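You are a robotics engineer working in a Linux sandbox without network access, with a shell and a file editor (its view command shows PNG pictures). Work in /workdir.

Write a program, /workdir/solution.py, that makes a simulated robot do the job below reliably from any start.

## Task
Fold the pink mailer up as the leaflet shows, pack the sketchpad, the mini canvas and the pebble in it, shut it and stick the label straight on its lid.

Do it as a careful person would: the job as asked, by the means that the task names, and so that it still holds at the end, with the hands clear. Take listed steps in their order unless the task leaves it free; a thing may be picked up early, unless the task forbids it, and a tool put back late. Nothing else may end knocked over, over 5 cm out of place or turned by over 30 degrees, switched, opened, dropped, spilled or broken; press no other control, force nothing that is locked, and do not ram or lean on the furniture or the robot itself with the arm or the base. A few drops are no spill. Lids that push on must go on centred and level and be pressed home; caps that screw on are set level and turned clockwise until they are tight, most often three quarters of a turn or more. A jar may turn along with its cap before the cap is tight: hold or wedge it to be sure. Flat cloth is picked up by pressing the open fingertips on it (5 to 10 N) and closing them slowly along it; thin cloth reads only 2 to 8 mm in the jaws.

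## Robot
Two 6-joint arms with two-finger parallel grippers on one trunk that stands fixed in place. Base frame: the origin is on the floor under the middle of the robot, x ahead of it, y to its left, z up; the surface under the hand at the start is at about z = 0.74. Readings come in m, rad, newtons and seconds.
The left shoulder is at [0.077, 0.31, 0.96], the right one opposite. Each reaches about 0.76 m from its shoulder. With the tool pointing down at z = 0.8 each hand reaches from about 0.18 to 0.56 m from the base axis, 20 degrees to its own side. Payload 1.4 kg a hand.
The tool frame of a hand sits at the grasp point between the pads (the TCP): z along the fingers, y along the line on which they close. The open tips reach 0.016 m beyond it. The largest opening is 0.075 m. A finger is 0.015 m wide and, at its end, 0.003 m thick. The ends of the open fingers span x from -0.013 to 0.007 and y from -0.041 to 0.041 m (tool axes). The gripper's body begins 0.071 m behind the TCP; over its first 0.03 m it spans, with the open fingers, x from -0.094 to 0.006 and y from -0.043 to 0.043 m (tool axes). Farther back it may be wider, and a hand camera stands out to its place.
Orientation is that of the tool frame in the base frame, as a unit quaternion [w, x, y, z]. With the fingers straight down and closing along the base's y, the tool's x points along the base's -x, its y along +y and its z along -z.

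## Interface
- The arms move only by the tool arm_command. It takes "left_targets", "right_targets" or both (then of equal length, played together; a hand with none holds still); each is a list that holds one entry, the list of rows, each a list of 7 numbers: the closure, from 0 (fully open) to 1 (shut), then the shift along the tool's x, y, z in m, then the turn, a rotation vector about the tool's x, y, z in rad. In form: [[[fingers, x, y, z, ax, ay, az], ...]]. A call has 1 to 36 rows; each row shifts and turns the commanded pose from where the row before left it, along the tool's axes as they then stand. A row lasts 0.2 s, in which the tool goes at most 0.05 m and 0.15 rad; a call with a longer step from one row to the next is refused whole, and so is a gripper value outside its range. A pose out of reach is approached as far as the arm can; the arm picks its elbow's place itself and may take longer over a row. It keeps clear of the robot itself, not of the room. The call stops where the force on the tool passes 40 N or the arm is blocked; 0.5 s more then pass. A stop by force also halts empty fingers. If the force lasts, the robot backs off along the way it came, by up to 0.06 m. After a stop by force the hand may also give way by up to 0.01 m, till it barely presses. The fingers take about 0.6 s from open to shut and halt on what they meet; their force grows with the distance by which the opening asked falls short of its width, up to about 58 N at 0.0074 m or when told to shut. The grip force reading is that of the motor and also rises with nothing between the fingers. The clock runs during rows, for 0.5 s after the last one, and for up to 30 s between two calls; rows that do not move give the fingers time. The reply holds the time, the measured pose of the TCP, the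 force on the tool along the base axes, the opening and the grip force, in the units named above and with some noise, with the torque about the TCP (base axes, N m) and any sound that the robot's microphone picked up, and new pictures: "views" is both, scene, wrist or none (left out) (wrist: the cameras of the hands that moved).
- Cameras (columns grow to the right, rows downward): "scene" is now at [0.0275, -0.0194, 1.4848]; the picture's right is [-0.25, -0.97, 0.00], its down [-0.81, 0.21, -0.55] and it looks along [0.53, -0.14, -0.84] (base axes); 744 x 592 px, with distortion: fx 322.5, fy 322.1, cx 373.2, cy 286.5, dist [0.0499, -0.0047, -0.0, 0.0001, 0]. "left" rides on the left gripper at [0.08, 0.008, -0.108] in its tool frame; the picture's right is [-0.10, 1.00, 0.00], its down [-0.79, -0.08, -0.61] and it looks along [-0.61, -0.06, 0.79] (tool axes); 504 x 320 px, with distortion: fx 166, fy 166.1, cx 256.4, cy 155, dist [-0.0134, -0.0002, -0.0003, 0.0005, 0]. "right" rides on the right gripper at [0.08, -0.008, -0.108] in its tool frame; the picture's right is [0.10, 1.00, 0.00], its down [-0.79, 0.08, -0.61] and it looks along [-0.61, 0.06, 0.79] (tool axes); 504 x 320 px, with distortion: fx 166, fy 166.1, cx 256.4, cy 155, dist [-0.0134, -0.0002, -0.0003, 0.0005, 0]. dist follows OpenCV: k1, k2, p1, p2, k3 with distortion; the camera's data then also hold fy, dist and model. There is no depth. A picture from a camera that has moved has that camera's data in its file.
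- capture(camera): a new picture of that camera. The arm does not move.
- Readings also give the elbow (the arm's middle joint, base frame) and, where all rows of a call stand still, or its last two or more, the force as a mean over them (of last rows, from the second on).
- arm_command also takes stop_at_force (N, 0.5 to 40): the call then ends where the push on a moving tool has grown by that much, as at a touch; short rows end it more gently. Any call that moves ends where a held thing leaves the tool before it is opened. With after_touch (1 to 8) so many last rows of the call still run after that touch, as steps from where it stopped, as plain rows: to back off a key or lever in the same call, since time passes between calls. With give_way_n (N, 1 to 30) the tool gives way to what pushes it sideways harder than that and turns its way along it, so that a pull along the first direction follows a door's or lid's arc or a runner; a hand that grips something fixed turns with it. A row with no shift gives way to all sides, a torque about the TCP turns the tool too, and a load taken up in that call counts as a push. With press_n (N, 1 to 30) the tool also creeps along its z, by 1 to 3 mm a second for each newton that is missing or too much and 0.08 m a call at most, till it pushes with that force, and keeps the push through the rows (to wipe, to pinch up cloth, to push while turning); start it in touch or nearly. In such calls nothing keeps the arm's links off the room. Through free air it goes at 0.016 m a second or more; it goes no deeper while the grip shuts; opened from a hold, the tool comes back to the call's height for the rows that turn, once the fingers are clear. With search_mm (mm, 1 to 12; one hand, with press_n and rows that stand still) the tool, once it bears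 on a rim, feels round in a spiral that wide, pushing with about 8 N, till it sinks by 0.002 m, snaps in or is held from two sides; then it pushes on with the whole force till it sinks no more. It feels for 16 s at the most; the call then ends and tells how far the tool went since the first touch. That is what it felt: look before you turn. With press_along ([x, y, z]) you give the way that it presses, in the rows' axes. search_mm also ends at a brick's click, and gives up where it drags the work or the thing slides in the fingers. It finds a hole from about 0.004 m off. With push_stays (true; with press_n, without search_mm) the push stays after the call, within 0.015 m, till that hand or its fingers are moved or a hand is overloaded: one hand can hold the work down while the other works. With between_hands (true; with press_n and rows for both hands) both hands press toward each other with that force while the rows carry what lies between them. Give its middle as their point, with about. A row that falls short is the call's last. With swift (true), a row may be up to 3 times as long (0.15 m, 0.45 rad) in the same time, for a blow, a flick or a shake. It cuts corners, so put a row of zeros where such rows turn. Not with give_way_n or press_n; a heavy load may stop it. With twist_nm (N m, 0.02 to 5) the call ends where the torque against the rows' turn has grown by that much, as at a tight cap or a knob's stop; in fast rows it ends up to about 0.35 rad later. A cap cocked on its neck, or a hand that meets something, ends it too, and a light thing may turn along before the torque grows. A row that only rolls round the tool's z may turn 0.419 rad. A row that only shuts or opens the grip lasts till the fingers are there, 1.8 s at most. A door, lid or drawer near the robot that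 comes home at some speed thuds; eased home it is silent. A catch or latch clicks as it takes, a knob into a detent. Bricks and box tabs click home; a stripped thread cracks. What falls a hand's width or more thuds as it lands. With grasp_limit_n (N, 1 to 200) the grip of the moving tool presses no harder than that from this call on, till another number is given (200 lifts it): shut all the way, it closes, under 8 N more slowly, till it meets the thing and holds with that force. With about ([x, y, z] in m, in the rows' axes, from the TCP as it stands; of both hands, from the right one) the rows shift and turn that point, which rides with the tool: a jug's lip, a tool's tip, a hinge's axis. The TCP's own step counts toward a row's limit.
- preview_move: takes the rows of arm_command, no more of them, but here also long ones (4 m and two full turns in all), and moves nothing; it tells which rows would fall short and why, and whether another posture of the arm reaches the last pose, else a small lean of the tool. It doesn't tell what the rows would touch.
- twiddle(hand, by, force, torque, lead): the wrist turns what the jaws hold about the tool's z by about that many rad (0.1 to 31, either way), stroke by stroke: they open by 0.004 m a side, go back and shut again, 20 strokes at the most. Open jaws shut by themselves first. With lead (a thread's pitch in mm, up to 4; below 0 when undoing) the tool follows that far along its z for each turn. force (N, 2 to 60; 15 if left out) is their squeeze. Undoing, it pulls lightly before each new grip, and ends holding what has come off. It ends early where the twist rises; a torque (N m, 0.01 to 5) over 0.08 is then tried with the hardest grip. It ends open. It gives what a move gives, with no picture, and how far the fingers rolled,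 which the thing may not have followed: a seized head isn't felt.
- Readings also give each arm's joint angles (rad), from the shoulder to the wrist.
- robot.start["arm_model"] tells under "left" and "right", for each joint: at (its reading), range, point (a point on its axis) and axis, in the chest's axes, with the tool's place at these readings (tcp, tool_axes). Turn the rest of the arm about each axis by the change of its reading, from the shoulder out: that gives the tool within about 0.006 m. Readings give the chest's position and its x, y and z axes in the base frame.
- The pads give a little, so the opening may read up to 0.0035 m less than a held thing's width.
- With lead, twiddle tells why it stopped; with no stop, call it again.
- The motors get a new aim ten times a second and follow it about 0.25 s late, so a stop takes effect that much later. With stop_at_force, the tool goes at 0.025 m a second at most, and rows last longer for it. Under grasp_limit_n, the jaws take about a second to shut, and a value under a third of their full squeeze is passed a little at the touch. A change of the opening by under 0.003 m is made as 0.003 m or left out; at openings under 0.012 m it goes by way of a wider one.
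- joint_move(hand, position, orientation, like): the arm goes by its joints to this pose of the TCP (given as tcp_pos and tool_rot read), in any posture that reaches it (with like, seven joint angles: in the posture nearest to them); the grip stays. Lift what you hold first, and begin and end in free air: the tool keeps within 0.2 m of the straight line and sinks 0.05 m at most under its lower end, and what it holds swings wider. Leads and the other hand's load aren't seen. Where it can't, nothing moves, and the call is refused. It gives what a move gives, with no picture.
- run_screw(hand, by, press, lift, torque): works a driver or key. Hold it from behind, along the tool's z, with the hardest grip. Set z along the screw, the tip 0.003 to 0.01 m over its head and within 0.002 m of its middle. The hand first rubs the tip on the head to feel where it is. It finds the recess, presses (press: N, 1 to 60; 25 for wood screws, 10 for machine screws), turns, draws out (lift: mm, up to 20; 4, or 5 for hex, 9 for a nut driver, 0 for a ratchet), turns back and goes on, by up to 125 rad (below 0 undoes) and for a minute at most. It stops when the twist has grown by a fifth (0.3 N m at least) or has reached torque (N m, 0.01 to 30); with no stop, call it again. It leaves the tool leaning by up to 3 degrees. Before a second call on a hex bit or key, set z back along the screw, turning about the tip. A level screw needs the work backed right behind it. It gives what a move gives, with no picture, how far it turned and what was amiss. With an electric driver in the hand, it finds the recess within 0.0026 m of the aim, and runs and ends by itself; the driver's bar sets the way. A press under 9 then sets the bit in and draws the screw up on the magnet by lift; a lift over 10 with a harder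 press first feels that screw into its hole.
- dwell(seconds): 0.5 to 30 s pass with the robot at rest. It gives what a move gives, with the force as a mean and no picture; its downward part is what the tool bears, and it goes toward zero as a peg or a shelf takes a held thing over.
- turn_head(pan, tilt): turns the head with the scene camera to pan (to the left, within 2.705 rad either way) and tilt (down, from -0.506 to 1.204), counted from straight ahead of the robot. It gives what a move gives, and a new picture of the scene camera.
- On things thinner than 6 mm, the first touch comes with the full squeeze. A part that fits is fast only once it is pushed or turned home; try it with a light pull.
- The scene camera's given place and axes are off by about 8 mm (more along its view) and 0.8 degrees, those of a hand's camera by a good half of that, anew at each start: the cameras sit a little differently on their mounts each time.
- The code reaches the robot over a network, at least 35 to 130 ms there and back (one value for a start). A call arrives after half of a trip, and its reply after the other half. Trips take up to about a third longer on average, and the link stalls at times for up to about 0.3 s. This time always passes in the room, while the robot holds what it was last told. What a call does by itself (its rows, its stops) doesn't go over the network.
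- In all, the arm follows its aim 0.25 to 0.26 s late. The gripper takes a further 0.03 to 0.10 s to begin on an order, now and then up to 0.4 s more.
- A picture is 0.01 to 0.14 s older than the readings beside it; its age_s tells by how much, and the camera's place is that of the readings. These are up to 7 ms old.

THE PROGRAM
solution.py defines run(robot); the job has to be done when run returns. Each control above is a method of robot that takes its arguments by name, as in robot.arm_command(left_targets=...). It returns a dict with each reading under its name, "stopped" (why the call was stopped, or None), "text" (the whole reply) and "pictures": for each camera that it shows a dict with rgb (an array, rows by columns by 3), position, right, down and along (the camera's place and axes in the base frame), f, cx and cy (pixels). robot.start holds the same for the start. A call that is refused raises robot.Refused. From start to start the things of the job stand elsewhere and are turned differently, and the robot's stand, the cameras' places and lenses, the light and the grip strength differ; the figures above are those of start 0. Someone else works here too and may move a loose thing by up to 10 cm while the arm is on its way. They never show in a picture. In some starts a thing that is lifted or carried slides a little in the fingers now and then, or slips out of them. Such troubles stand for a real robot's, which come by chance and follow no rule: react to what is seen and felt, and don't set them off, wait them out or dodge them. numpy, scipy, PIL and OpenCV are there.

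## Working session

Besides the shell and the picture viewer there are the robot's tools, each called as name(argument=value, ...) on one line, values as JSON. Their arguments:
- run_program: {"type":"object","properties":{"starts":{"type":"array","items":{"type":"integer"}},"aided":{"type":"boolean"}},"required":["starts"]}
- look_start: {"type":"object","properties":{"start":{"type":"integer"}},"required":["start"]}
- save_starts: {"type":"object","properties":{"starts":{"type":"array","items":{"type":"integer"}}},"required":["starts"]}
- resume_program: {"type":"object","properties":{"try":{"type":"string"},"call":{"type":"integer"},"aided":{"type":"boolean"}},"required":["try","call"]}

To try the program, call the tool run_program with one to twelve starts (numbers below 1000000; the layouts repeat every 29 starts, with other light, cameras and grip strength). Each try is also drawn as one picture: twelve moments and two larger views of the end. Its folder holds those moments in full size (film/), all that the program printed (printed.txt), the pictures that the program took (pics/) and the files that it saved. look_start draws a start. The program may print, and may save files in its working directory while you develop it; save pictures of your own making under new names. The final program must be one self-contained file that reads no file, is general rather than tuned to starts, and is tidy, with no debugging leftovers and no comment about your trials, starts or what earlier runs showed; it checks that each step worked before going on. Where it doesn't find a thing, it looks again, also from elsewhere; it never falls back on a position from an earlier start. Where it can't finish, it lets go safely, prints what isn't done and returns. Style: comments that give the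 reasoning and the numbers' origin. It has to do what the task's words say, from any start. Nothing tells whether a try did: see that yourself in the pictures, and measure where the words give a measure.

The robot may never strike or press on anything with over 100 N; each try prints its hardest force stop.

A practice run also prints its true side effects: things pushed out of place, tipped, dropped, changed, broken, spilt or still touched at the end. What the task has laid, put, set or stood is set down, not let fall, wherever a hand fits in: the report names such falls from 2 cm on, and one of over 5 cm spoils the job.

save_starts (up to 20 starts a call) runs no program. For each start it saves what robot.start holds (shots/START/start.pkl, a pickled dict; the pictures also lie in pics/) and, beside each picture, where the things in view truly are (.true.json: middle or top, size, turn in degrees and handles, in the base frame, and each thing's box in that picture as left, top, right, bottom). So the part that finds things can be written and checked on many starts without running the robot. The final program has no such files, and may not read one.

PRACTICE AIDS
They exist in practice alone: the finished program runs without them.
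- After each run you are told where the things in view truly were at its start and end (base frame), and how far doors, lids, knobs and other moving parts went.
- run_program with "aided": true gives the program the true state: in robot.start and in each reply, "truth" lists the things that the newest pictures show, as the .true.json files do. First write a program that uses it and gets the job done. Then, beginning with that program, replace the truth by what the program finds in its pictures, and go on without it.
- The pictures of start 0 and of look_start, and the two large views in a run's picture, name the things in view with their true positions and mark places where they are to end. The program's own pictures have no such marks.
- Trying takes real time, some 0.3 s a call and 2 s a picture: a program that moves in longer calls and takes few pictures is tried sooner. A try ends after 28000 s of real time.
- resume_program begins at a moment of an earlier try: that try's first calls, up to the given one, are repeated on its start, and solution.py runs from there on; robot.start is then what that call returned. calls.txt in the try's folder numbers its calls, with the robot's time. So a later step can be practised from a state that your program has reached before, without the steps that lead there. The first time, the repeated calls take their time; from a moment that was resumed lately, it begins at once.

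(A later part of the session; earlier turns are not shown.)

```bash
cd /workdir && cat src/motion.py
```

```text
# --------------------------------------------------------------------------------------------------------- waypoints

class Trouble(Exception):
    """A step can't be done, or hasn't gone as it should."""


OPEN = .075
HARD = 200                                   # the grasp limit that lifts the limit
TIP = np.array([.001, 0, .016])              # between the fingers' ends, in the tool's frame
FRONT = (0, -1, 0)


def downward(force):
    return 0, 0, -force


class Way:
    """A waypoint: the pose of the hand's point `at`, the opening asked of the jaws and the force wanted there."""

    def __init__(self, tip, at, grip, push=(0, 0, 0), speed=.2, turn=.65, wait=0):
        self.tip, self.at, self.grip, self.push = tip, np.asarray(at, float), grip, np.asarray(push, float)
        self.speed, self.turn, self.wait = speed, turn, wait

    @property
    def tcp(self):
        return self.tip @ pose(p=-self.at)


def way_to(tcp, grip, **pace):
    return Way(tcp @ pose(p=TIP), TIP, grip, **pace)


def way(frame, tip, camera, lean=(0, 0), finger=None, gap=OPEN, grip=None, push=(0, 0, 0), back=0, **pace):
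    """The waypoint for fingers that point down at tip, with everything given in the frame's axes.

    The camera is on the side that `camera` names and the hand leans by so many degrees towards X and Y. tip is the end
    of the finger on the side that `finger` names, or else the middle between the two, `back` up from their ends. The
    jaws are `gap` apart, though they may be told to go to `grip`.
    """
    R = rot([0, math.radians(lean[0]), 0]) @ rot([-math.radians(lean[1]), 0, 0]) @ axes(-UP, camera)
    side = 0 if finger is None else np.sign(R[:, 1] @ finger)
    return Way(frame @ pose(R, tip), TIP + [0, side * gap / 2, -back], gap if grip is None else grip,
               frame[:3, :3] @ np.asarray(push, float), **pace)


def pair(frame, a, b, camera, lean, share=0, grip=None, push=(0, 0, 0), **pace):
    """The waypoint with one fingertip at a and the other at b; the push acts at that share of the way from a to b."""
    a, b = np.asarray(a, float), np.asarray(b, float)
    gap, line = length(b - a), unit(b - a)
    z = cross(line, camera)
    R = axes(-np.sign(z[2]) * z, cross(z, line))
    R = R @ rot([0, -math.radians(np.dot(lean, unit(R[:2, 0]))), 0])
    return Way(frame @ pose(R, a + share * (b - a)), TIP + [0, (share - .5) * gap * np.sign(R[:, 1] @ line), 0],
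               gap if grip is None else grip, frame[:3, :3] @ np.asarray(push, float), **pace)


# ----------------------------------------------------------------------------------------------------------- one arm

# The joints are springs with friction: their stiffness (N m / rad) and how far (rad) each trails a slow command. A force
# is made by commanding as far beyond the touch as the springs need for it, which the noisy force reading can't upset.
STIFFNESS = np.array([80., 80., 80., 10., 10., 10.])
DEAD_BAND = np.array([.004, .011, .009, .005, .007, .006])

# The joints' readings are off by some degrees, most at the wrist. Pictures show that the hand's place is nevertheless read
# truly, to 1 mm, where it points down at this spot (for the left arm), so the error is reckoned from there.
HOME = np.array([.345, .3, .8])

# Balls that stand for the arm: three on the forearm, one on a motor that juts from the wrist, two on the wrist, and these
# in the tool's frame for the gripper, its camera and its fingers. Against the trunk's shelf they have radii of their own.
HAND_BALLS = np.array([[-.044, 0, -.125], [-.044, 0, -.085], [.08, 0, -.108], [-.022, 0, -.04], [-.003, 0, 0]])
RADII = np.array([.06, .05, .04, .034, .063, .047, .047, .05, .025, .03, .006])
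APART = RADII + [0, 0, 0, 0, -.006, .008, .012, .012, 0, 0, 0]      # the controller keeps the hands' bodies farther apart
SHELF, SHELF_RADII = np.array([[-1, -.461, 0], [.201, .461, .86]]), np.array([.063, .047, .047, .009, -.002, .018, -.01])
# The corners of the gripper's body and of the camera, which reach the table first when the hand leans.
CORNERS = np.array(list(itertools.product((-.094, .006), (-.043, .043), (-.071, -.101)))
                   + list(itertools.product((.06, .1), (-.025, .025), (-.09, -.125))))


def hand_gap(tcp, opening, points):
    """How far the nearest of the points is from the fingers, the gripper's body and the camera, or a little less.

    A finger is straight on the camera's side, slopes at 45 degrees on the other, and thickens outwards.
    """
    P = (points - tcp[:3, 3]) @ tcp[:3, :3]
    P = P[(P * P).sum(axis=1) < .25 ** 2]
    x, y, up = P[:, 0], abs(P[:, 1]), TIP[2] - P[:, 2]
    beyond = y - opening / 2
    finger = np.max([x - .0065, (-.004 - up - x) / 1.41, -up, up - .087, -beyond,
                     beyond - np.interp(up, (0, .02, .045), (.003, .006, .015))], axis=0)
    body = np.max([x - .006, -.094 - x, y - .045, .087 - up, up - .19], axis=0)
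    camera = np.max([-x, x - .1, y - .025, .106 - up, up - .141], axis=0)
    return np.min([finger, body, camera], initial=.1)


def ball_gap(centres, radii, points):
    return (np.sqrt(cdist(centres, points, 'sqeuclidean').min(axis=1, initial=1)) - radii).min()


def row_between(start, goal, grip):
    step = inv(start) @ goal
    return [float(np.clip(1 - grip / OPEN, 0, 1)), *step[:3, 3].tolist(), *rotvec(step[:3, :3]).tolist()]


class Arm:
    """One arm. Poses are where the hand really is, as far as pictures have shown; only `told` is in the motors' terms."""

    def __init__(self, side, start):
        self.side, self.s = side, 1 if side == 'right' else -1
        self.offsets, self.shift, self.rest = np.zeros(6), np.zeros(3), np.eye(4)
        self.home = joints(self.s, pose(axes(-UP, (-1, 0, 0)), HOME * [1, -self.s, 1]))
        self.read(start)
        self.rebase(self.opening)
        self.mount, self.mount_errors = inv(self.told) @ View(start['pictures'][side]).pose, []
        self.hold, self.let_go = None, None  # how it holds the mailer, and how to let go of it
        self.load, self.put_back = 0, None   # the radius of what it carries, and how to be rid of that

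    def read(self, reply):
        self.q = np.delete(reply[self.side + '_joint angles'], 2)
        self.opening = reply[self.side + '_opening']

    def pose_at(self, q):
        return pose(p=self.shift) @ linkage(self.s, q + self.offsets).tool @ self.rest

    def solve(self, tcp):
        return joints(self.s, pose(p=-self.shift) @ tcp @ inv(self.rest)) - self.offsets

    def sensitivity(self):
        """How the hand shifts and turns with each joint's offset."""
        here, home = (jacobian(links, links.tool[:3, 3]) for links in (linkage(self.s, q + self.offsets) for q in (self.q, self.home)))
        return np.vstack([here[:3] - home[:3], here[3:]])

    @property
    def tcp(self):
        return self.pose_at(self.q)

    @property
    def lag(self):
        """From the last waypoint to where its point of the hand has come to rest."""
        return apply(self.tcp, self.aim.at) - self.aim.tip[:3, 3]

    def rebase(self, grip):
        """Goes on from where the hand stands, as the controller does after a stop, give or take some millimetres."""
        self.told, self.grip, self.exact = linkage(self.s, self.q).tool, grip, False
        self.aim, self.q_aim, self.lead = way_to(self.tcp, grip), self.q, np.zeros(6)

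    def correct(self, change):
        """Takes in what a picture has told: six offsets of the joints, then a shift and a turn of the hand."""
        self.offsets, self.rest = self.offsets + change[:6], self.rest @ nudge(change[6:])
        self.shift = (linkage(self.s, self.home).tool - linkage(self.s, self.home + self.offsets).tool)[:3, 3]
        self.aim.tip = self.pose_at(self.q_aim) @ pose(p=self.aim.at)

    def balls(self, q):
        tool, (_, _, elbow, wrist, centre, _), hinges = linkage(self.s, q)
        return np.vstack([elbow, (2 * elbow + wrist) / 3, (elbow + 2 * wrist) / 3, centre - .058 * self.s * hinges[4], wrist, centre,
                          apply(tool, HAND_BALLS)])

    def give(self, q, at, push):
        """How far the joints yield when the hand's point `at` pushes with that force, and which share of it they can make.

        The controller may take the arm for blocked once its command is some 0.11 m or 0.32 rad ahead.
        """
        if not push.any():
            return 0, 1
        links = linkage(self.s, q + self.offsets)
        J = jacobian(links, apply(links.tool, at))
        change = push @ J[:3] / STIFFNESS
        share = 1 / max(1, length(J[:3] @ change) / .097, length(J[3:] @ change) / .275)
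        return share * change, share

    def plan(self, ways):
        """Cuts the waypoints up into rows. Returns these, as (opening, pose to tell), and the state after them."""
        rows, q, told, A, grip = [], self.q_aim, self.told, self.aim, self.aim.grip
        lead = np.clip(self.lead + 2 * (q - self.q), -DEAD_BAND, DEAD_BAND)
        for B in ways:
            count = max(min(steps(T, B.tip, .2 * B.speed, .2 * B.turn) for T in (A.tip, A.tcp @ pose(p=B.at))),
                        math.ceil(abs(B.grip - A.grip) / .03), math.ceil(length(B.push - A.push) / 8))
            # The touch may come late, and at over 0.045 m/s it would be a knock. So a push sets in slowly.
            touch = B.push.any() and not A.push.any()
            if touch:
                count = max(count, math.ceil(1 + length(B.push) / 4 + (B.tip - A.tip)[:3, 3] @ unit(B.push) / .009))
            for u in np.arange(1, count + 1) / count:
                at, before = A.at + u * (B.at - A.at), q
                q = self.solve(between(A.tip, B.tip, u) @ pose(p=-at))
                lead = np.clip(lead + 3 * (q - before), -DEAD_BAND, DEAD_BAND)
                beyond = q + lead + self.give(q, at, A.push + u ** (1 + .7 * touch) * (B.push - A.push))[0]
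                goal = linkage(self.s, np.clip(beyond, RANGES[:, 0] + .01, RANGES[:, 1] - .01)).tool
                # The jaws don't make changes of under 3 mm truly, so small ones are saved up.
                wanted = A.grip + u * (B.grip - A.grip)
                if u == 1 or min(abs(wanted - grip), abs(wanted - B.grip)) >= .004:
                    grip = wanted
                parts = steps(told, goal, .048, .145)
                rows += [(grip, between(told, goal, (k + 1) / parts)) for k in range(parts)]
                told = goal
            rows += rows[-1:] * B.wait
            A = B
        return rows, (A, q, lead)

    def row(self, grip, goal):
        row = row_between(self.told, goal, grip)
        self.grip, self.told = grip, goal
        return row

    def resume(self, rows):
        """The rest of a move that was stopped, led in from where the hand has been left."""
        (grip, goal), self.told, self.exact = rows[0], linkage(self.s, self.q).tool, False
        count = steps(self.told, goal, .03, .12)
        return [(grip, between(self.told, goal, (k + 1) / count)) for k in range(count)] + rows[1:]


# ----------------------------------------------------------------------------------------------------------- the rig

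class Rig:
    """The robot and what is known of its surroundings. It carries moves out or, while rehearsing, only weighs them."""

    def __init__(self, robot):
        self.robot, self.heard, self.labelled, self.failed = robot, '', False, collections.defaultdict(list)
        self.arms = self.left, self.right = Arm('left', robot.start), Arm('right', robot.start)
        self.box, self.desk = Mailer((.45, -.15, -90)), Desk()      # somewhere ahead, till it has been found
        self.doubt, self.head_error = np.diag(DOUBT ** 2), np.eye(4)
        self.rehearsing, self.ease, self.floor, self.slack, self.why = False, 1, 0, 0, ''

    def other(self, arm):
        return self.left if arm is self.right else self.right

    def call(self, control, **arguments):
        try:
            reply = getattr(self.robot, control)(**arguments)
        except self.robot.Refused as refusal:
            for arm in self.arms:
                arm.rebase(arm.grip)
            raise Trouble(f'refused: {refusal}') from None
        self.heard += ''.join(re.findall(r'heard:.*', reply['text']))
        for arm in self.arms:
            if arm.side + '_opening' in reply:
                arm.read(reply)
        return reply

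    # Rehearsing

    def need(self, room, least, plenty, why):
        """Notes how much room a rehearsed move has for something: an ease of 0 at the least, of 1 where it has plenty."""
        ease = (room - least) / (plenty - least) + self.slack
        if self.rehearsing and ease < self.ease:
            self.ease, self.why = ease, why
            if ease <= self.floor:
                raise Trouble('no room: ' + why)

    def ease_of(self, step, *arguments, floor=0):
        """Goes through a step without moving. Returns its least ease, or 0 as soon as that is no more than floor."""
        saved = [(part, dict(vars(part))) for part in (self, self.box, self.desk, *self.arms)]
        self.rehearsing, self.ease, self.floor = True, 1, floor
        try:
            step(self, *arguments)
            return self.ease
        except Trouble:
            return 0
        finally:
            why = self.why
            for part, state in saved:
                vars(part).update(state)
            self.why = why

    def choose(self, step, options, costs=None):
        """The arguments for which the step has most ease; a cost of 1 halves that. Without costs, earlier ones are cheaper."""
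        options = list(options)
        weights = .5 ** (np.linspace(0, 1, len(options)) if costs is None else np.asarray(costs))
        if self.failed[step.__name__]:
            weights = weights * [.4 ** self.failed[step.__name__].count(str(option)) for option in options]
        least, most = (self.floor, self.ease) if self.rehearsing else (0, 1)
        best, merit = None, 0
        for k in np.argsort(-weights, kind='stable'):
            if merit >= most * weights[k]:
                break
            ease = self.ease_of(step, *options[k], floor=max(least, merit / weights[k]))
            if ease > 0:
                best, merit = options[k], min(ease, most) * weights[k]
        if best is None and not (self.rehearsing or self.slack):
            # Rather than give up, it uses up the safety margins.
            self.slack = .35
            try:
                return self.choose(step, options, costs)
            finally:
                self.slack = 0
        if best is None:
            raise Trouble(f'no room to {step.__name__.replace("_", " ")}: {self.why}')
        trace_choice(self, step, best)  #dev
        return best

    def do(self, step, options, costs=None):
        """Carries a step out in the best of its ways. A way that fails, or comes to nothing, costs more the next time."""
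        best, result = self.choose(step, options, costs), False
        try:
            result = step(self, *best)
        finally:
            if result is False and not self.rehearsing:
                self.failed[step.__name__].append(str(best))

    def trunk_gap(self, balls):
        outside = np.maximum(0, np.maximum(SHELF[0] - balls[4:], balls[4:] - SHELF[1]))
        return (np.linalg.norm(outside, axis=1) - SHELF_RADII).min()

    def arms_gap(self, arm, balls):
        # The controller keeps the commanded poses apart too, and that of a hand that pushes lies well beyond it.
        other = self.other(arm)
        postures = [other.q_aim] + [other.q_aim + other.give(other.q_aim, other.aim.at, other.aim.push)[0]] * bool(other.aim.push.any())
        return min((cdist(balls, other.balls(q)) - APART[:, None] - APART).min() for q in postures)

    def weigh(self, arm, w):
        """Rehearses one waypoint. The hand's way round the card is part of each step; the forearm's is checked here."""
        tcp = w.tcp
        q = arm.solve(tcp)
        change, share = arm.give(q, w.at, w.push)
        beyond = q + change
        self.need(share, .48, .66, 'the push is too weak')
        # A nearly straight elbow and a wrist near its singular poses follow their commands badly.
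        stretch = (UPPER_ARM + FOREARM) * (1 - math.cos(max(0, min(q[2], beyond[2]) - STRAIGHT_ELBOW) / 2))
        self.need(stretch if stretch > .0015 else -1, .003, .025, 'out of reach')
        self.need(min((np.minimum(q, beyond) - RANGES[:, 0]).min(), (RANGES[:, 1] - np.maximum(q, beyond)).min()), .04, .16, 'a joint ends')
        self.need(min(q[4], math.pi - q[4]), .25, .4, 'the wrist is singular')
        balls = arm.balls(beyond)
        self.need(self.trunk_gap(balls), .008, .025, 'the trunk')
        self.need(self.arms_gap(arm, balls), .003, .022, 'the other arm')
        self.need(apply(tcp, CORNERS)[:, 2].min() - TABLE, .005, .013, 'the table')
        things, balls = self.desk.points, arm.balls(q + arm.offsets) + arm.shift
        gap = max(w.grip, 2 * abs(w.at[1]))
        self.need(min(hand_gap(tcp, gap, things), ball_gap(balls[:6], RADII[:6], things)), -.002, .018, 'other things')
        self.need(ball_gap(balls[1:5], RADII[1:5] - .015, self.box.points()), .003, .018, 'the mailer')
        arm.q_aim, arm.aim = q, w

    # Moving

    def crowded(self, arm, rows):
        """Whether the controller would halt these rows before the other arm; the balls tell that only to 2 cm."""
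        if length(self.other(arm).told[:3, 3] - rows[-1][1][:3, 3]) > .4:
            return False
        goals = [arm.told] + [goal for _, goal in rows[::-math.ceil(len(rows) / 36)][::-1]]
        targets = [row_between(a, b, arm.grip) for a, b in zip(goals, goals[1:])]
        return 'other arm' in self.call('preview_move', **{arm.side + '_targets': [targets]})['text']

    def dodged(self, arm, w):
        """The waypoint with the hand leaning 3 degrees away from the other arm, if it is near that."""
        balls, others = arm.balls(arm.solve(w.tcp)), self.other(arm).balls(self.other(arm).q_aim)
        gaps = cdist(balls, others) - APART[:, None] - APART
        i, j = np.unravel_index(gaps.argmin(), gaps.shape)
        turn = rot(.05 * (gaps[i, j] < .06) * unit(cross(balls[i] - w.tip[:3, 3], balls[i] - others[j])))
        return Way(pose(turn @ w.tip[:3, :3], w.tip[:3, 3]), w.at, w.grip, w.push, w.speed, w.turn, w.wait)

    def move(self, arm, *ways, squeeze=None):
        """Takes a hand through waypoints, in straight lines. squeeze is the grasp limit from now on."""
        if self.rehearsing:
            for w in ways:
                self.weigh(arm, w)
            return
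        rows, state = arm.plan(ways)
        for _ in range(4):
            if not self.crowded(arm, rows):
                break
            print('DODGE', self.robot.n)  #dev
            ways = [self.dodged(arm, w) for w in ways]
            rows, state = arm.plan(ways)
        queues, upsets = {arm: rows}, 0
        while queues:
            count = min(36, max(map(len, queues.values())))
            arguments = {'grasp_limit_n': squeeze} if squeeze and len(queues) == 1 else {}
            for a, rows in queues.items():
                arguments[a.side + '_targets'] = [[a.row(*row) for row in (rows + rows[-1:] * count)[:count]]]
            reply = self.call('arm_command', **arguments)
            upset = re.search(rf'row (\d+)(.*left the tool| .{self.other(arm).side} hand.: the force)', reply['stopped'] or '')
            if upset and not arm.load and upsets < 4:
                # Card that slides from between the pads ends a call as a lost grip does, and so does a jolt to the hand that
                # holds the box. Both hands then stop pushing.
                queues = {a: a.resume(queues.get(a, [])[int(upset[1]):] or [(a.grip, a.told)]) for a in self.arms}
                upsets += 1
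            elif reply['stopped'] or 'out of reach' in reply['text']:
                for a in self.arms if reply['stopped'] else queues:
                    a.rebase(a.grip)
                trace(self, arm, reply)  #dev
                raise Trouble(reply['stopped'] or 'out of reach')
            else:
                queues = {a: rows[count:] for a, rows in queues.items() if rows[count:]}
        arm.aim, arm.q_aim, arm.lead = state
        trace(self, arm, reply)  #dev

    def trimmed(self, arm, w):
        """The waypoint, moved against the error with which the hand has reached its last one."""
        if not self.rehearsing:
            w.tip[:3, 3] -= arm.lag
        return w

    def clasp(self, arm, opening, squeeze=HARD):
        """Moves the jaws alone; such a row lasts till they are there."""
        if not self.rehearsing:
            reply = self.call('arm_command', grasp_limit_n=squeeze, **{arm.side + '_targets': [[arm.row(opening, arm.told)]]})
            trace(self, arm, reply)  #dev
        arm.aim = Way(arm.aim.tip, arm.aim.at, opening, arm.aim.push)

    def free_room(self, arm, q, opening, points):
        """The least gap between the arm and anything at all, for moves through the air."""
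        tcp, balls = arm.pose_at(q), arm.balls(q)
        tip = apply(tcp, TIP)
        return min(hand_gap(tcp, opening, points), ball_gap(balls[:6], RADII[:6] - .01, points),
                   ball_gap([tip], arm.load, points) if arm.load else 1, self.trunk_gap(balls), self.arms_gap(arm, balls),
                   apply(tcp, CORNERS)[:, 2].min() - TABLE, tip[2] - opening / 2 * abs(tcp[2, 1]) - TABLE)

    def route(self, arm, goal, opening):
        """Joint angles that lead to the goal through the air: straight, or by way of higher poses at either end."""
        points = np.vstack([self.desk.points, self.box.points()])
        ends = [(arm.pose_at(q), self.free_room(arm, q, opening, points)) for q in (arm.q_aim, goal)]

        def sound(q):
            return (q > RANGES[:, 0] + .03).all() and (q < RANGES[:, 1] - .03).all() and .2 < q[4] < 2.95

        def above(q, tcp):
            shifts = [h * way_out for h in (.04, .09, .16) for way_out in (UP, -tcp[:3, 2])]
            return [tuple(p) for p in [q] + [arm.solve(pose(p=d) @ tcp) for d in shifts] if p is q or sound(p)]

        def line(a, b, step=.035):
            # Each joint counts with its lever to the farthest part of the hand.
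            return np.linspace(a, b, 2 + int(abs(np.subtract(b, a)) @ [.5, .5, .4, .25, .2, .1] / step))

        @functools.lru_cache(maxsize=None)
        def spare(a, b):
            # 3 cm are wanted, since the arm cuts corners, but near the ends no more than these have themselves.
            least = 1
            for q in line(a, b):
                p = arm.pose_at(q)[:3, 3]
                wanted = min(.03, *(gap + .3 * length(p - tcp[:3, 3]) for tcp, gap in ends)) - .004
                least = min(least, self.free_room(arm, q, opening, points) - wanted)
            return least

        # Between the two ends, the hand may also pass a pose that is drawn in and up.
        highs = [(), *((((arm.q_aim[0] + goal[0]) / 2, lift, 1.4, 1.2, 1.57, (arm.q_aim[5] + goal[5]) / 2),) for lift in (.3, 0))]
        routes = [(tuple(arm.q_aim), a, *high, b, tuple(goal))
                  for a in above(arm.q_aim, ends[0][0]) for b in above(goal, ends[1][0]) for high in highs]
        routes.sort(key=lambda route: sum(len(line(a, b)) for a, b in zip(route, route[1:]) if a != b))
        best, most = None, -np.inf
        for route in routes:
            least = 0
            for leg in sorted(zip(route, route[1:]), key=lambda leg: len(line(*leg))):
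                least = min(least, spare(*leg)) if least > most else least
            if least > most:
                best, most = route, least
            if most >= 0:
                break
        trace_route(self, arm, best, most)  #dev
        return [line(a, b, .06)[1:] for a, b in zip(best, best[1:]) if a != b]

    def travel(self, arm, w):
        if self.rehearsing:
            return self.weigh(arm, w)
        opening = arm.opening if arm.load else w.grip
        legs = self.route(arm, arm.solve(w.tcp), max(arm.opening, opening))
        ways = [way_to(arm.pose_at(q), arm.aim.grip if leg is legs[0] and len(legs) > 1 else w.grip, speed=.22, turn=.7)
                for leg in legs for q in leg]
        self.move(arm, *ways[:-1], Way(w.tip, w.at, w.grip, speed=.1, turn=.4), squeeze=None if arm.load else HARD)
        if not arm.exact:
            # Rows only add to the commanded pose. A joint move sets it outright, which settles what a stop left open.
            x, y, z, scalar = Rotation.from_matrix(arm.told[:3, :3]).as_quat()
            self.call('joint_move', hand=arm.side, position=arm.told[:3, 3].tolist(), orientation=[scalar, x, y, z],
                      like=np.insert(arm.q_aim, 2, 0).tolist())
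            arm.exact = True

    def park(self, arm):
        """Takes an arm aside, clear of the work and of the head camera's view."""
        w = way(np.eye(4), [.23, -arm.s * .49, .97], (-1, 0, 0), gap=OPEN, grip=arm.aim.grip)
        if length(arm.aim.tip[:3, 3] - w.tip[:3, 3]) > .03:
            if self.rehearsing:
                arm.q_aim, arm.aim = arm.solve(w.tcp), w
            else:
                self.travel(arm, w)

    def jump(self, arm, w):
        """Brings a hand to a waypoint through the air, after the other one has made way, unless that one is at work."""
        other = self.other(arm)
        self.release(arm)
        if not (other.let_go or other.load):
            self.park(other)
        self.travel(arm, w)

    def release(self, *arms):
        for arm in arms:
            let_go, arm.let_go, arm.hold = arm.let_go, None, None
            if let_go:
                let_go()
```

```bash
cd /workdir && cat src/shut.py && cat src/place.py | sed -n 1,140p
```

```text
# ------------------------------------------------------------------------------------------------------------ the lid
#
# The lid stands upright on the back wall at an angle of 0, and is shut at 90.

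LID_LENGTH = .1151


def on_lid(lid, along, depth=0):
    """Y and Z of the point so far along the lid from its crease and so deep on its inner side."""
    return np.array([.059, .064]) + polar(along, 90 + lid) - polar(depth, lid)


def on_tuck(lid, tuck, r, off=0):
    """The same for the point r along the tuck flap and off its outer face."""
    return on_lid(lid, LID_LENGTH + r * cos(tuck) + off * sin(tuck), r * sin(tuck) - off * cos(tuck))


def glance(G, arm, s, loose):
    """Looks at the box from beside its lid."""
    def from_there(G, lean, Y):
        G.jump(arm, way(G.box.frame, [s * .17, Y, .15], FRONT, (s * lean, 0), gap=.05, wait=1))

    G.do(from_there, [(lean, Y) for Y in (.04, 0) for lean in (45, 30)])
    look(G, arm, .004, loose)


def fold_tuck(G, arm, s, slant, last):
    """Grips the tuck flap from its end and rolls it over; it then rests at about 44 degrees."""
    def W(lid, tuck, gap=0, back=0, **pace):
        flap = G.box.frame @ pose(rot([math.radians(lid + tuck), 0, 0]), [s * .056, *on_tuck(lid, tuck, .02)])
        return Way(flap @ pose(axes([-s * cos(slant), 0, -sin(slant)], -UP)), TIP + back * UP, gap, **pace)

    glance(G, arm, s, {'lid': 3, 'tuck': 3, ('wing', s): 4})
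    lid, tuck, rest = G.box.angle['lid'], G.box.angle['tuck'], 44
    G.jump(arm, W(lid, tuck, .05, .1))
    G.move(arm, W(lid, tuck, .045, .04, wait=1))
    G.move(arm, G.trimmed(arm, W(lid, tuck, .045, speed=.1)))
    G.clasp(arm, 0)
    confirm_grip(G, arm, 'the tuck flap')
    G.box.expect({'lid': 4, 'tuck': 6}, {'tuck': rest})
    G.move(arm, *[W(lid - 6 * u, tuck + (last - tuck) * u, turn=.55) for u in np.linspace(0, 1, 7)[1:]])
    G.say('tuck', arm)  #dev
    confirm_grip(G, arm, 'the tuck flap', most=.008)
    G.move(arm, W(lid, (rest + last) / 2), W(lid, rest + 12), W(lid, rest + 12, .035), W(lid, rest + 12, .035, .1))
    G.box.bend({'tuck': rest})
    G.box.expect({})


def fold_wing(G, arm, s, lean, twist):
    """Sweeps a wing in with one finger and pinches it against the lid with the other one behind that.

    A wing has to rest at 88 to 95 degrees: with less it lands on the side wall, with more it is in the tuck flap's way.
    Only a bend to about 168 degrees leaves that much, and the jaws' gap sets this bend whatever the arm's error.
    """
    # A finger only passes under the tuck flap if its upper edge, straight or sloping, rises at no more than 50 degrees.
    box, name, camera = G.box, ('wing', s), s if lean > 60 else -s

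    def V(X, depth, gap, along=.064, lid=0, push=(0, 0, 0), **pace):
        # X and depth are those of the front finger's pad.
        w = way(box.frame @ pose(spin(s * twist), [s * X, *on_lid(box.angle['lid'] + lid, along, depth)]), (0, 0, 0), (camera, 0, 0),
                (s * lean, 0), FRONT, gap, **pace)
        w.push = box.frame[:3, :3] @ np.asarray(push, float)
        return w

    def W(wing, off=.005, r=.04, force=0, up=0, **pace):
        return V(.082 + r * cos(wing) + off * sin(wing), r * sin(wing) - off * cos(wing), .062, np.interp(wing, (40, 100), (.054, .064)) + up,
                 push=force * np.array([-s * sin(wing), -cos(wing), 0]), **pace)

    G.jump(arm, W(box.angle[name], .015, .085, up=.045, wait=1))
    look(G, arm, loose={'lid': 3, name: 5})
    start = box.angle[name]
    # An unbroken crease takes up to 5.5 N and pushes the lid along before it gives. A wing that is nearly there is pinched harder.
    fresh, tight = start < 15, np.interp(start, (70, 86), (.014, .011))
    sweep = [W(a, force=np.interp(a, (0, 24, 50, 100), (2, 5.5, 4, 3.5) if fresh else (1, 2, 3, 3.5)),
               lid=fresh * np.interp(a, (0, 24, 50, 90), (2, 12, 7, 0)), speed=.07) for a in np.linspace(start, 108, 2 + round((108 - start) / 14))]
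    box.expect({'lid': 4, name: 7}, {name: 90}, {name: 62}, {name: 30})
    G.move(arm, W(start, .022, .07, up=.02), W(start, .022, speed=.1), *sweep, V(.066, .042, .046, push=(-3 * s, 0, 0), wait=1),
           V(.048, .037, .038, push=(-6 * s, 0, 0), speed=.06, wait=1), V(.042, tight - .0015, tight, speed=.05, wait=2))
    G.say('pinched', arm)  #dev
    G.move(arm, V(.05, .036, .046, speed=.08), V(.062, .064, OPEN, speed=.1), V(.1, .064, OPEN, .08), V(.14, .064, OPEN, .11, wait=1))
    check(G, arm)


def steady(G, arm, lean, pitch):
    """Presses on a side wall, or else the box would slide under the 2 N that the lid takes.

    The fingertips straddle the wall's outer edge, which finds it from 6 mm off and leaves the wing its way in.
    """
    def W(out, up, force=0, **pace):
        inner = np.array([.004 - out, .0662 + up])
        return at_side(G.box, arm.s, -.012, pitch)(inner, inner - polar(.008, lean), force, **pace)

    G.jump(arm, W(.03, .045, wait=1))
    look(G, arm, .008, {'lid': 4, 'tuck': 4, ('wing', arm.s): 3})
    G.move(arm, W(.002, .012, speed=.1, wait=1))
    G.move(arm, G.trimmed(arm, W(0, .002, speed=.04)), W(0, 0, 15, wait=1))
    G.say('steady', arm)  #dev
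    if not G.rehearsing and arm.lag[2] < -.009 and not FAKE:
        raise Trouble('the fingers have slipped off the side wall')
    arm.let_go = lambda: G.move(arm, W(0, 0), W(.003, .01, speed=.05), W(.04, .05))


def raise_lid(G, arm, X, lean):
    """Pushes a lid that has sprung open again back by the tuck flap's edge; from upright it comes to rest at 20 degrees."""
    lid, tuck = G.box.angle['lid'], G.box.angle['tuck']

    def W(lid, force=0, off=0, up=0, **pace):
        Y, Z = on_tuck(lid, tuck, .0584) + [-.007 - off, up - .014]
        return way(G.box.frame, [X, Y, Z], (arm.s, 0, 0), (arm.s * lean, 5), gap=0, push=(0, force, 0), **pace)

    G.jump(arm, W(lid, 0, .015, .07, wait=1))
    G.box.expect({'lid': 6, 'tuck': 6}, {'lid': 18}, {'lid': 32})
    G.move(arm, W(lid, 0, .015, speed=.1), *[W(a, force, speed=.07) for a, force in zip(np.linspace(lid, -4, 5), (0, 1, 1.6, 2, 2.2))])
    G.say('raised', arm)  #dev
    G.move(arm, W(10, speed=.07), W(22, 0, .01, speed=.07), W(22, 0, .01, .07, wait=1))
    check(G, arm, .006)


def at_lid(G, arm, X, lean):
    """Makes waypoints with one fingertip at p and the other at q (Y and Z), and a push down and towards the back."""
    def W(p, q, share=.5, down=0, back=0, speed=.07, **pace):
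        return pair(G.box.frame, [X, *p], [X, *q], (arm.s, 0, 0), (arm.s * lean, 0), share, push=(0, back, -down), speed=speed, **pace)
    return W


def wedge(W, lid, tuck, r, *push, **pace):
    """The fingertips on the lid and on the tuck flap; r tells how far each is from the crease between the two."""
    return W(on_lid(lid, LID_LENGTH - r[0], -.002), on_tuck(lid, tuck, r[1], .002), .5, *push, turn=.45, **pace)


def over_tuck(W, lid, tuck, r, down=0, back=0, up=0, **pace):
    """One fingertip on the tuck flap, and the other one level with it behind the lid."""
    q = on_tuck(lid, tuck, r[1], .002) + [0, up]
    return W(q + [min(OPEN, r[1] + .024), 0], q, .8, down, back, **pace)


def enter_wedge(G, arm, W, r, give, back):
    """Presses the tuck flap down with one fingertip and brings the other one behind the lid.

    On the way the lid leans forward by `give` degrees. The fingertip follows that, or it would slide towards the crease.
    """
    box, force = G.box, .085 / r[1]
    G.jump(arm, over_tuck(W, box.angle['lid'], box.angle['tuck'], r, up=.055, speed=.2, wait=1))
    look(G, arm, .006, {'lid': 4, 'tuck': 6, ('wing', -1): 2, ('wing', 1): 2})
    lid, rest = box.angle['lid'], min(box.angle['tuck'], 70)
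    G.move(arm, over_tuck(W, lid, rest, r, up=.02),
           *[over_tuck(W, lid + more * give, tuck, r, share * force, share * back)
             for more, tuck, share in ((0, rest, 0), (.8, rest + 14, .35), (1, 90, .7), (.8, 104, .9))],
           wedge(W, lid + .7 * give, 110, r, force, back, wait=1))
    box.bend({'lid': lid + give, 'tuck': 105})


def depth_of_wedge(G, arm, usual):
    """How far from the crease the fingertips are on the V, by their gap and by the V's angle in a picture."""
    box = G.box
    if G.rehearsing or FAKE:
        return usual, usual
    sight(G, arm, .005, {'lid': 6, 'tuck': 8}, [{}, {'tuck': 90}, {'tuck': 125}, {'tuck': 70, 'lid': box.angle['lid'] + 10}])
    if box.angle['tuck'] < 85:
        raise Trouble('the tuck flap has slipped from the jaws')
    return np.full(2, np.clip((arm.opening - CARD) / 2 / cos(box.angle['tuck'] / 2), .02, .044))


def break_lid(G, arm, X, lean):
    """Breaks the lid's crease, which gives with a jerk at 23 degrees. Pressed down by a narrow V, the box doesn't slide."""
    W, r = at_lid(G, arm, X, lean), (.019, .028)
    G.box.expect({'lid': 6, 'tuck': 8}, {'lid': 15, 'tuck': 56}, {'lid': 0, 'tuck': 56}, {'lid': 28, 'tuck': 56})
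    enter_wedge(G, arm, W, r, 6, .75)
    G.say('entry', arm)  #dev
    G.move(arm, wedge(W, 14, 112, r, 5, 0), wedge(W, 22, 112, r, 5, -.8), wedge(W, 28, 112, r, 3, 0))
    G.say('broken', arm)  #dev
    G.move(arm, wedge(W, 16, 108, r, 1.5, .5), over_tuck(W, 16, 85, r), over_tuck(W, 16, 55, r), over_tuck(W, 16, 55, r, up=.055, wait=1))
    check(G, arm, .006)


def shut_lid(G, arm, X, lean):
    """One fingertip behind the lid and one on the tuck flap squeeze the two into a V and swing that down.

    With the lid at 60 degrees, the flap's end passes inside the front wall if it is bent by 106 degrees or more. It then
    springs against that wall and so keeps the lid shut, unless it has been bent much farther. The V creeps out of the jaws
    and pushes the box along, so pictures keep its angle right.
    """
    box, W = G.box, at_lid(G, arm, X, lean)
    # The V stays in the jaws under a push towards the lid's crease, of which a box that isn't steadied bears only a little.
    back, most, bend, depth, give = (2, 3.5, 116, .041, 12) if G.other(arm).let_go else (.5, .5, 118, .044, 15)

    def firmer(back):
        # The V drags the hand forward, by 7 mm for each newton that the push falls short.
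        return back if G.rehearsing else np.clip(back - 140 * arm.lag @ box.frame[:3, 1], .5, most)

    def on_top(lid, slope=8, gap=.06, force=0, off=0, speed=.05, **pace):
        p = on_lid(lid, LID_LENGTH - r[0], -.002 - off)
        return W(p, p - polar(gap, slope), 0, force, speed=speed, **pace)

    box.expect({'lid': 5, 'tuck': 8}, dict.fromkeys(('lid', 'tuck', ('wing', -1), ('wing', 1)), 90),
               *[{'lid': lid, 'tuck': tuck} for lid in (49, 25, 10) for tuck in (45, 68)])
    enter_wedge(G, arm, W, (depth, depth), give, .9 * back)
    for usual, lid in (.038, 40), (.033, 53):
        r, back = depth_of_wedge(G, arm, usual), firmer(back)
        lid = max(lid, box.angle['lid'])
        G.move(arm, wedge(W, box.angle['lid'] - 1, bend, r, 2, back), wedge(W, lid, bend, r, 1.8, .9 * back))
        box.bend({'lid': lid + 2, 'tuck': 112})
    r = depth_of_wedge(G, arm, .03)
    if box.angle['tuck'] < 100:
        raise Trouble('the tuck flap would land outside')
    G.move(arm, wedge(W, 55, bend, r, 1.8, .8 * back), wedge(W, 64, bend, r, 1.5, .6 * back), wedge(W, 69, 110, r, 1.5))
    G.say('in', arm)  #dev
    G.release(G.other(arm))
    G.move(arm, on_top(74, 25, .05, 1.5), on_top(79, 12, force=2), on_top(90, force=4, speed=.04), on_top(90, force=14, wait=2),
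           on_top(90, off=.003), on_top(90, off=.03), on_top(90, off=.12, speed=.2, wait=1))
    check(G, arm, .008)


def tuck_in(G):
    G.do(fold_tuck, [(G.left, -1, slant, last) for last in (115, 108) for slant in (0, 10)])


def wing_in(G, s):
    G.do(fold_wing, [(G.arms[s > 0], s, 40, twist) for twist in (12, 16, 8, 20, 4)] + [(G.arms[s > 0], s, 82, twist) for twist in (12, 6)])


def shut_with(G, arm, hold):
    """One hand shuts the lid, while the other one steadies the box if there is room for that."""
    postures = [(arm, arm.s * X, lean) for X in (0, .025) for lean in (25, 33, 15)]
    if hold:
        steady(G, G.other(arm), *hold)
    if G.box.angle['lid'] < 4:
        G.do(break_lid, postures)
    if hold and G.box.angle['lid'] > 23:
        G.do(raise_lid, postures)
    G.do(shut_lid, postures)


def shut_box(G):
    holds = [(38, -20), (38, -5), (48, -20), (32, -32), None]
    options = [(arm, hold) for hold in holds for arm in G.arms[::-1]]
    G.do(shut_with, options, [k / 20 + 1.5 * (hold is None) for k, (_, hold) in enumerate(options)])


# ------------------------------------------------------------------------------------- holding and moving the mailer

PITCHES = (0, -8, 8, -16, 16, -24, -32)      # a hand's lean towards the lid, the likelier ones first


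def withdraw(G, arm, gap, back):
    """Takes the push off, opens the jaws to that gap and draws the hand back along its fingers."""
    tcp = arm.aim.tcp
    G.move(arm, way_to(tcp, arm.aim.grip), way_to(tcp, gap), way_to(tcp @ pose(p=-back * UP), gap), squeeze=HARD)


def press(G, arm, force):
    G.move(arm, Way(arm.aim.tip, arm.aim.at, arm.aim.grip, downward(force)))


def on_wall(t, wall, y, z):
    """Y and Z of an ear's point that is y from its wall and z up it, when that wall is raised by so many degrees."""
    return t * (.059 + z * cos(wall) - y * sin(wall)), CARD / 2 + z * sin(wall) + y * cos(wall)


def on_ear(box, s, t, wall, pitch, up=0, opened=False, **pace):
    """The waypoint for a grip on an ear's middle. Open jaws straddle the ear where it leans at rest."""
    Y, Z = on_wall(t, wall, .036, .036)
    X = .0905 + opened * cos(box.angle[ear(t, s)]) * np.interp(wall, (0, 90), (.046, .034))
    return way(box.frame, [s * X, Y + up * sin(pitch), Z + up * cos(pitch)], FRONT, (0, pitch),
               gap=opened * np.interp(wall, (0, 90), (.05, .032)), **pace)


def confirm_grip(G, arm, what, least=.0006, most=.005):
    if not G.rehearsing and not least < arm.opening < most and not FAKE:
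        raise Trouble(what + ' is not in the jaws')


def at_side(box, s, Y, pitch):
    """Makes waypoints for work on a side wall.

    The fingertips are at p and q, each given as (inwards from the wall's crease, up); the push slopes down from inwards.
    """
    def W(p, q, force=0, slope=90, **pace):
        a, b = ([s * (.0931 - inwards), Y, Z] for inwards, Z in (p, q))
        return pair(box.frame, a, b, FRONT, (0, pitch), push=force * np.array([-s * cos(slope), 0, -sin(slope)]), **pace)
    return W


def card_gap(G, frame):
    return min(.05, cKDTree(G.desk.points).query(G.box.points(frame), distance_upper_bound=.05)[0].min())


def weigh_place(G, frame, relief=0):
    """Rehearses the mailer itself at a place: clear of other things, and with no more than a corner of its base off the table."""
    G.need(card_gap(G, frame), .004 - relief / 8, .025 - relief, 'the card meets things')
    G.need(min(map(G.desk.margin, apply(frame, spread_over(OUTLINES[0], 1)))), -.03, .015, "the table's edge")


def slide(G, arm, place):
    """Slides the mailer, which the hand holds, to a new place. The pads hold it rigidly, so it follows the hand."""
    hand, goal = inv(G.box.frame) @ arm.aim.tip, on_table(*place)
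    count = steps(arm.aim.tip, goal @ hand, .04, .2)
    tips = [between(arm.aim.tip, goal @ hand, (k + 1) / count) for k in range(count)]
    if G.rehearsing:
        # Card that lies near other things can't be farther from them as it sets out.
        relief = np.clip(.025 - card_gap(G, G.box.frame), 0, .02)
        for k, tip in enumerate(tips):
            G.box.place = place_of(tip @ inv(hand))
            weigh_place(G, G.box.frame, relief * (1 - (k + 1) / count))
            G.move(arm, Way(tip, arm.aim.at, arm.aim.grip))
    else:
        press(G, arm, 0)
        before = inv(arm.tcp) @ G.box.frame
        G.move(arm, Way(tips[-1], arm.aim.at, arm.aim.grip, speed=.09, turn=.35))
        G.box.place = place_of(arm.tcp @ before)
        G.doubt[30:, 30:] += np.diag([.004, .004, 2]) ** 2
    G.box.place[2] = place[2] + wrap(G.box.place[2] - place[2])


def drag(G, arm, s, t, pitch, place):
    """Moves the blank by an ear that stands."""
    box, loose = G.box, {ear(t, s): 6, WALL[t]: 3}

    def W(*height_and_jaws, **pace):
        return on_ear(box, s, t, box.angle[WALL[t]] - t * box.angle['base'], pitch, *height_and_jaws, **pace)

    G.jump(arm, W(.06, True, wait=1))
    look(G, arm, .006, loose)
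    G.move(arm, W(.03, True), W(0, True, speed=.08), W(wait=1))
    confirm_grip(G, arm, 'the ear')
    slide(G, arm, place)
    G.move(arm, W(0, True), W(.06, True, wait=1))
    look(G, arm, .006, loose)


def on_side(box, s, pitch, Z, gap, **pace):
    """The waypoint astride a rolled side wall, near its front, out of the lid's way."""
    return at_side(box, s, -.022, pitch)([.0034 + gap / 2, Z], [.0034 - gap / 2, Z], share=.5, **pace)


def side_release(G, arm, s, pitch):
    W = functools.partial(on_side, G.box, s, pitch)
    return lambda: G.move(arm, W(.04, SIDE_WALL, grip=0), W(.04, .03), W(.12, .035))


def hold_side(G, arm, s, pitch):
    W = functools.partial(on_side, G.box, s, pitch)
    if arm.hold == (s, pitch):
        return
    G.release(G.other(arm))
    G.jump(arm, W(.11, .045, wait=1))
    look(G, arm, .008, {'lid': 3, ('wing', s): 3})
    card = G.box.points()
    G.need(hand_gap(W(.04, .02).tcp, .02, card[card[:, 2] > TABLE + .08]), -.003, .006, 'the lid')
    G.move(arm, W(.08, .035), W(.04, .035, speed=.1), W(.04, SIDE_WALL, grip=0, wait=2))
    confirm_grip(G, arm, 'the side wall', .004, .016)
    arm.hold, arm.let_go = (s, pitch), side_release(G, arm, s, pitch)


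def carry(G, arm, s, pitch, place):
    hold_side(G, arm, s, pitch)
    slide(G, arm, place)
    G.release(arm)


def remoteness(place, other):
    """How far apart two places of the mailer are; 5 cm count as much as 25 degrees."""
    return length((np.asarray(place) - other) / (.05, .05, 25))


def transfer(G, goal):
    """Brings the mailer to a place, in stages if one grip doesn't reach all the way."""
    for stage_count in range(3):
        here = G.box.place
        if remoteness(here, goal) < (.4 if stage_count else .1):
            return
        sides = [s for s in WALL if rolled(G.box.angle, s)]
        if sides:
            step, grips = carry, [(G.arms[s > 0], s, pitch) for pitch in (-30, -22, -38, -44) for s in sides]
        else:
            step, grips = drag, [(arm, s, t, pitch) for pitch in (-8, -20, 5) for t in (1, -1) for s in (1, -1)
                                 for arm in G.arms[::-1] if G.box.angle[ear(t, s)] > 55 and (t > 0 or G.box.angle['base'] < 5)]
```

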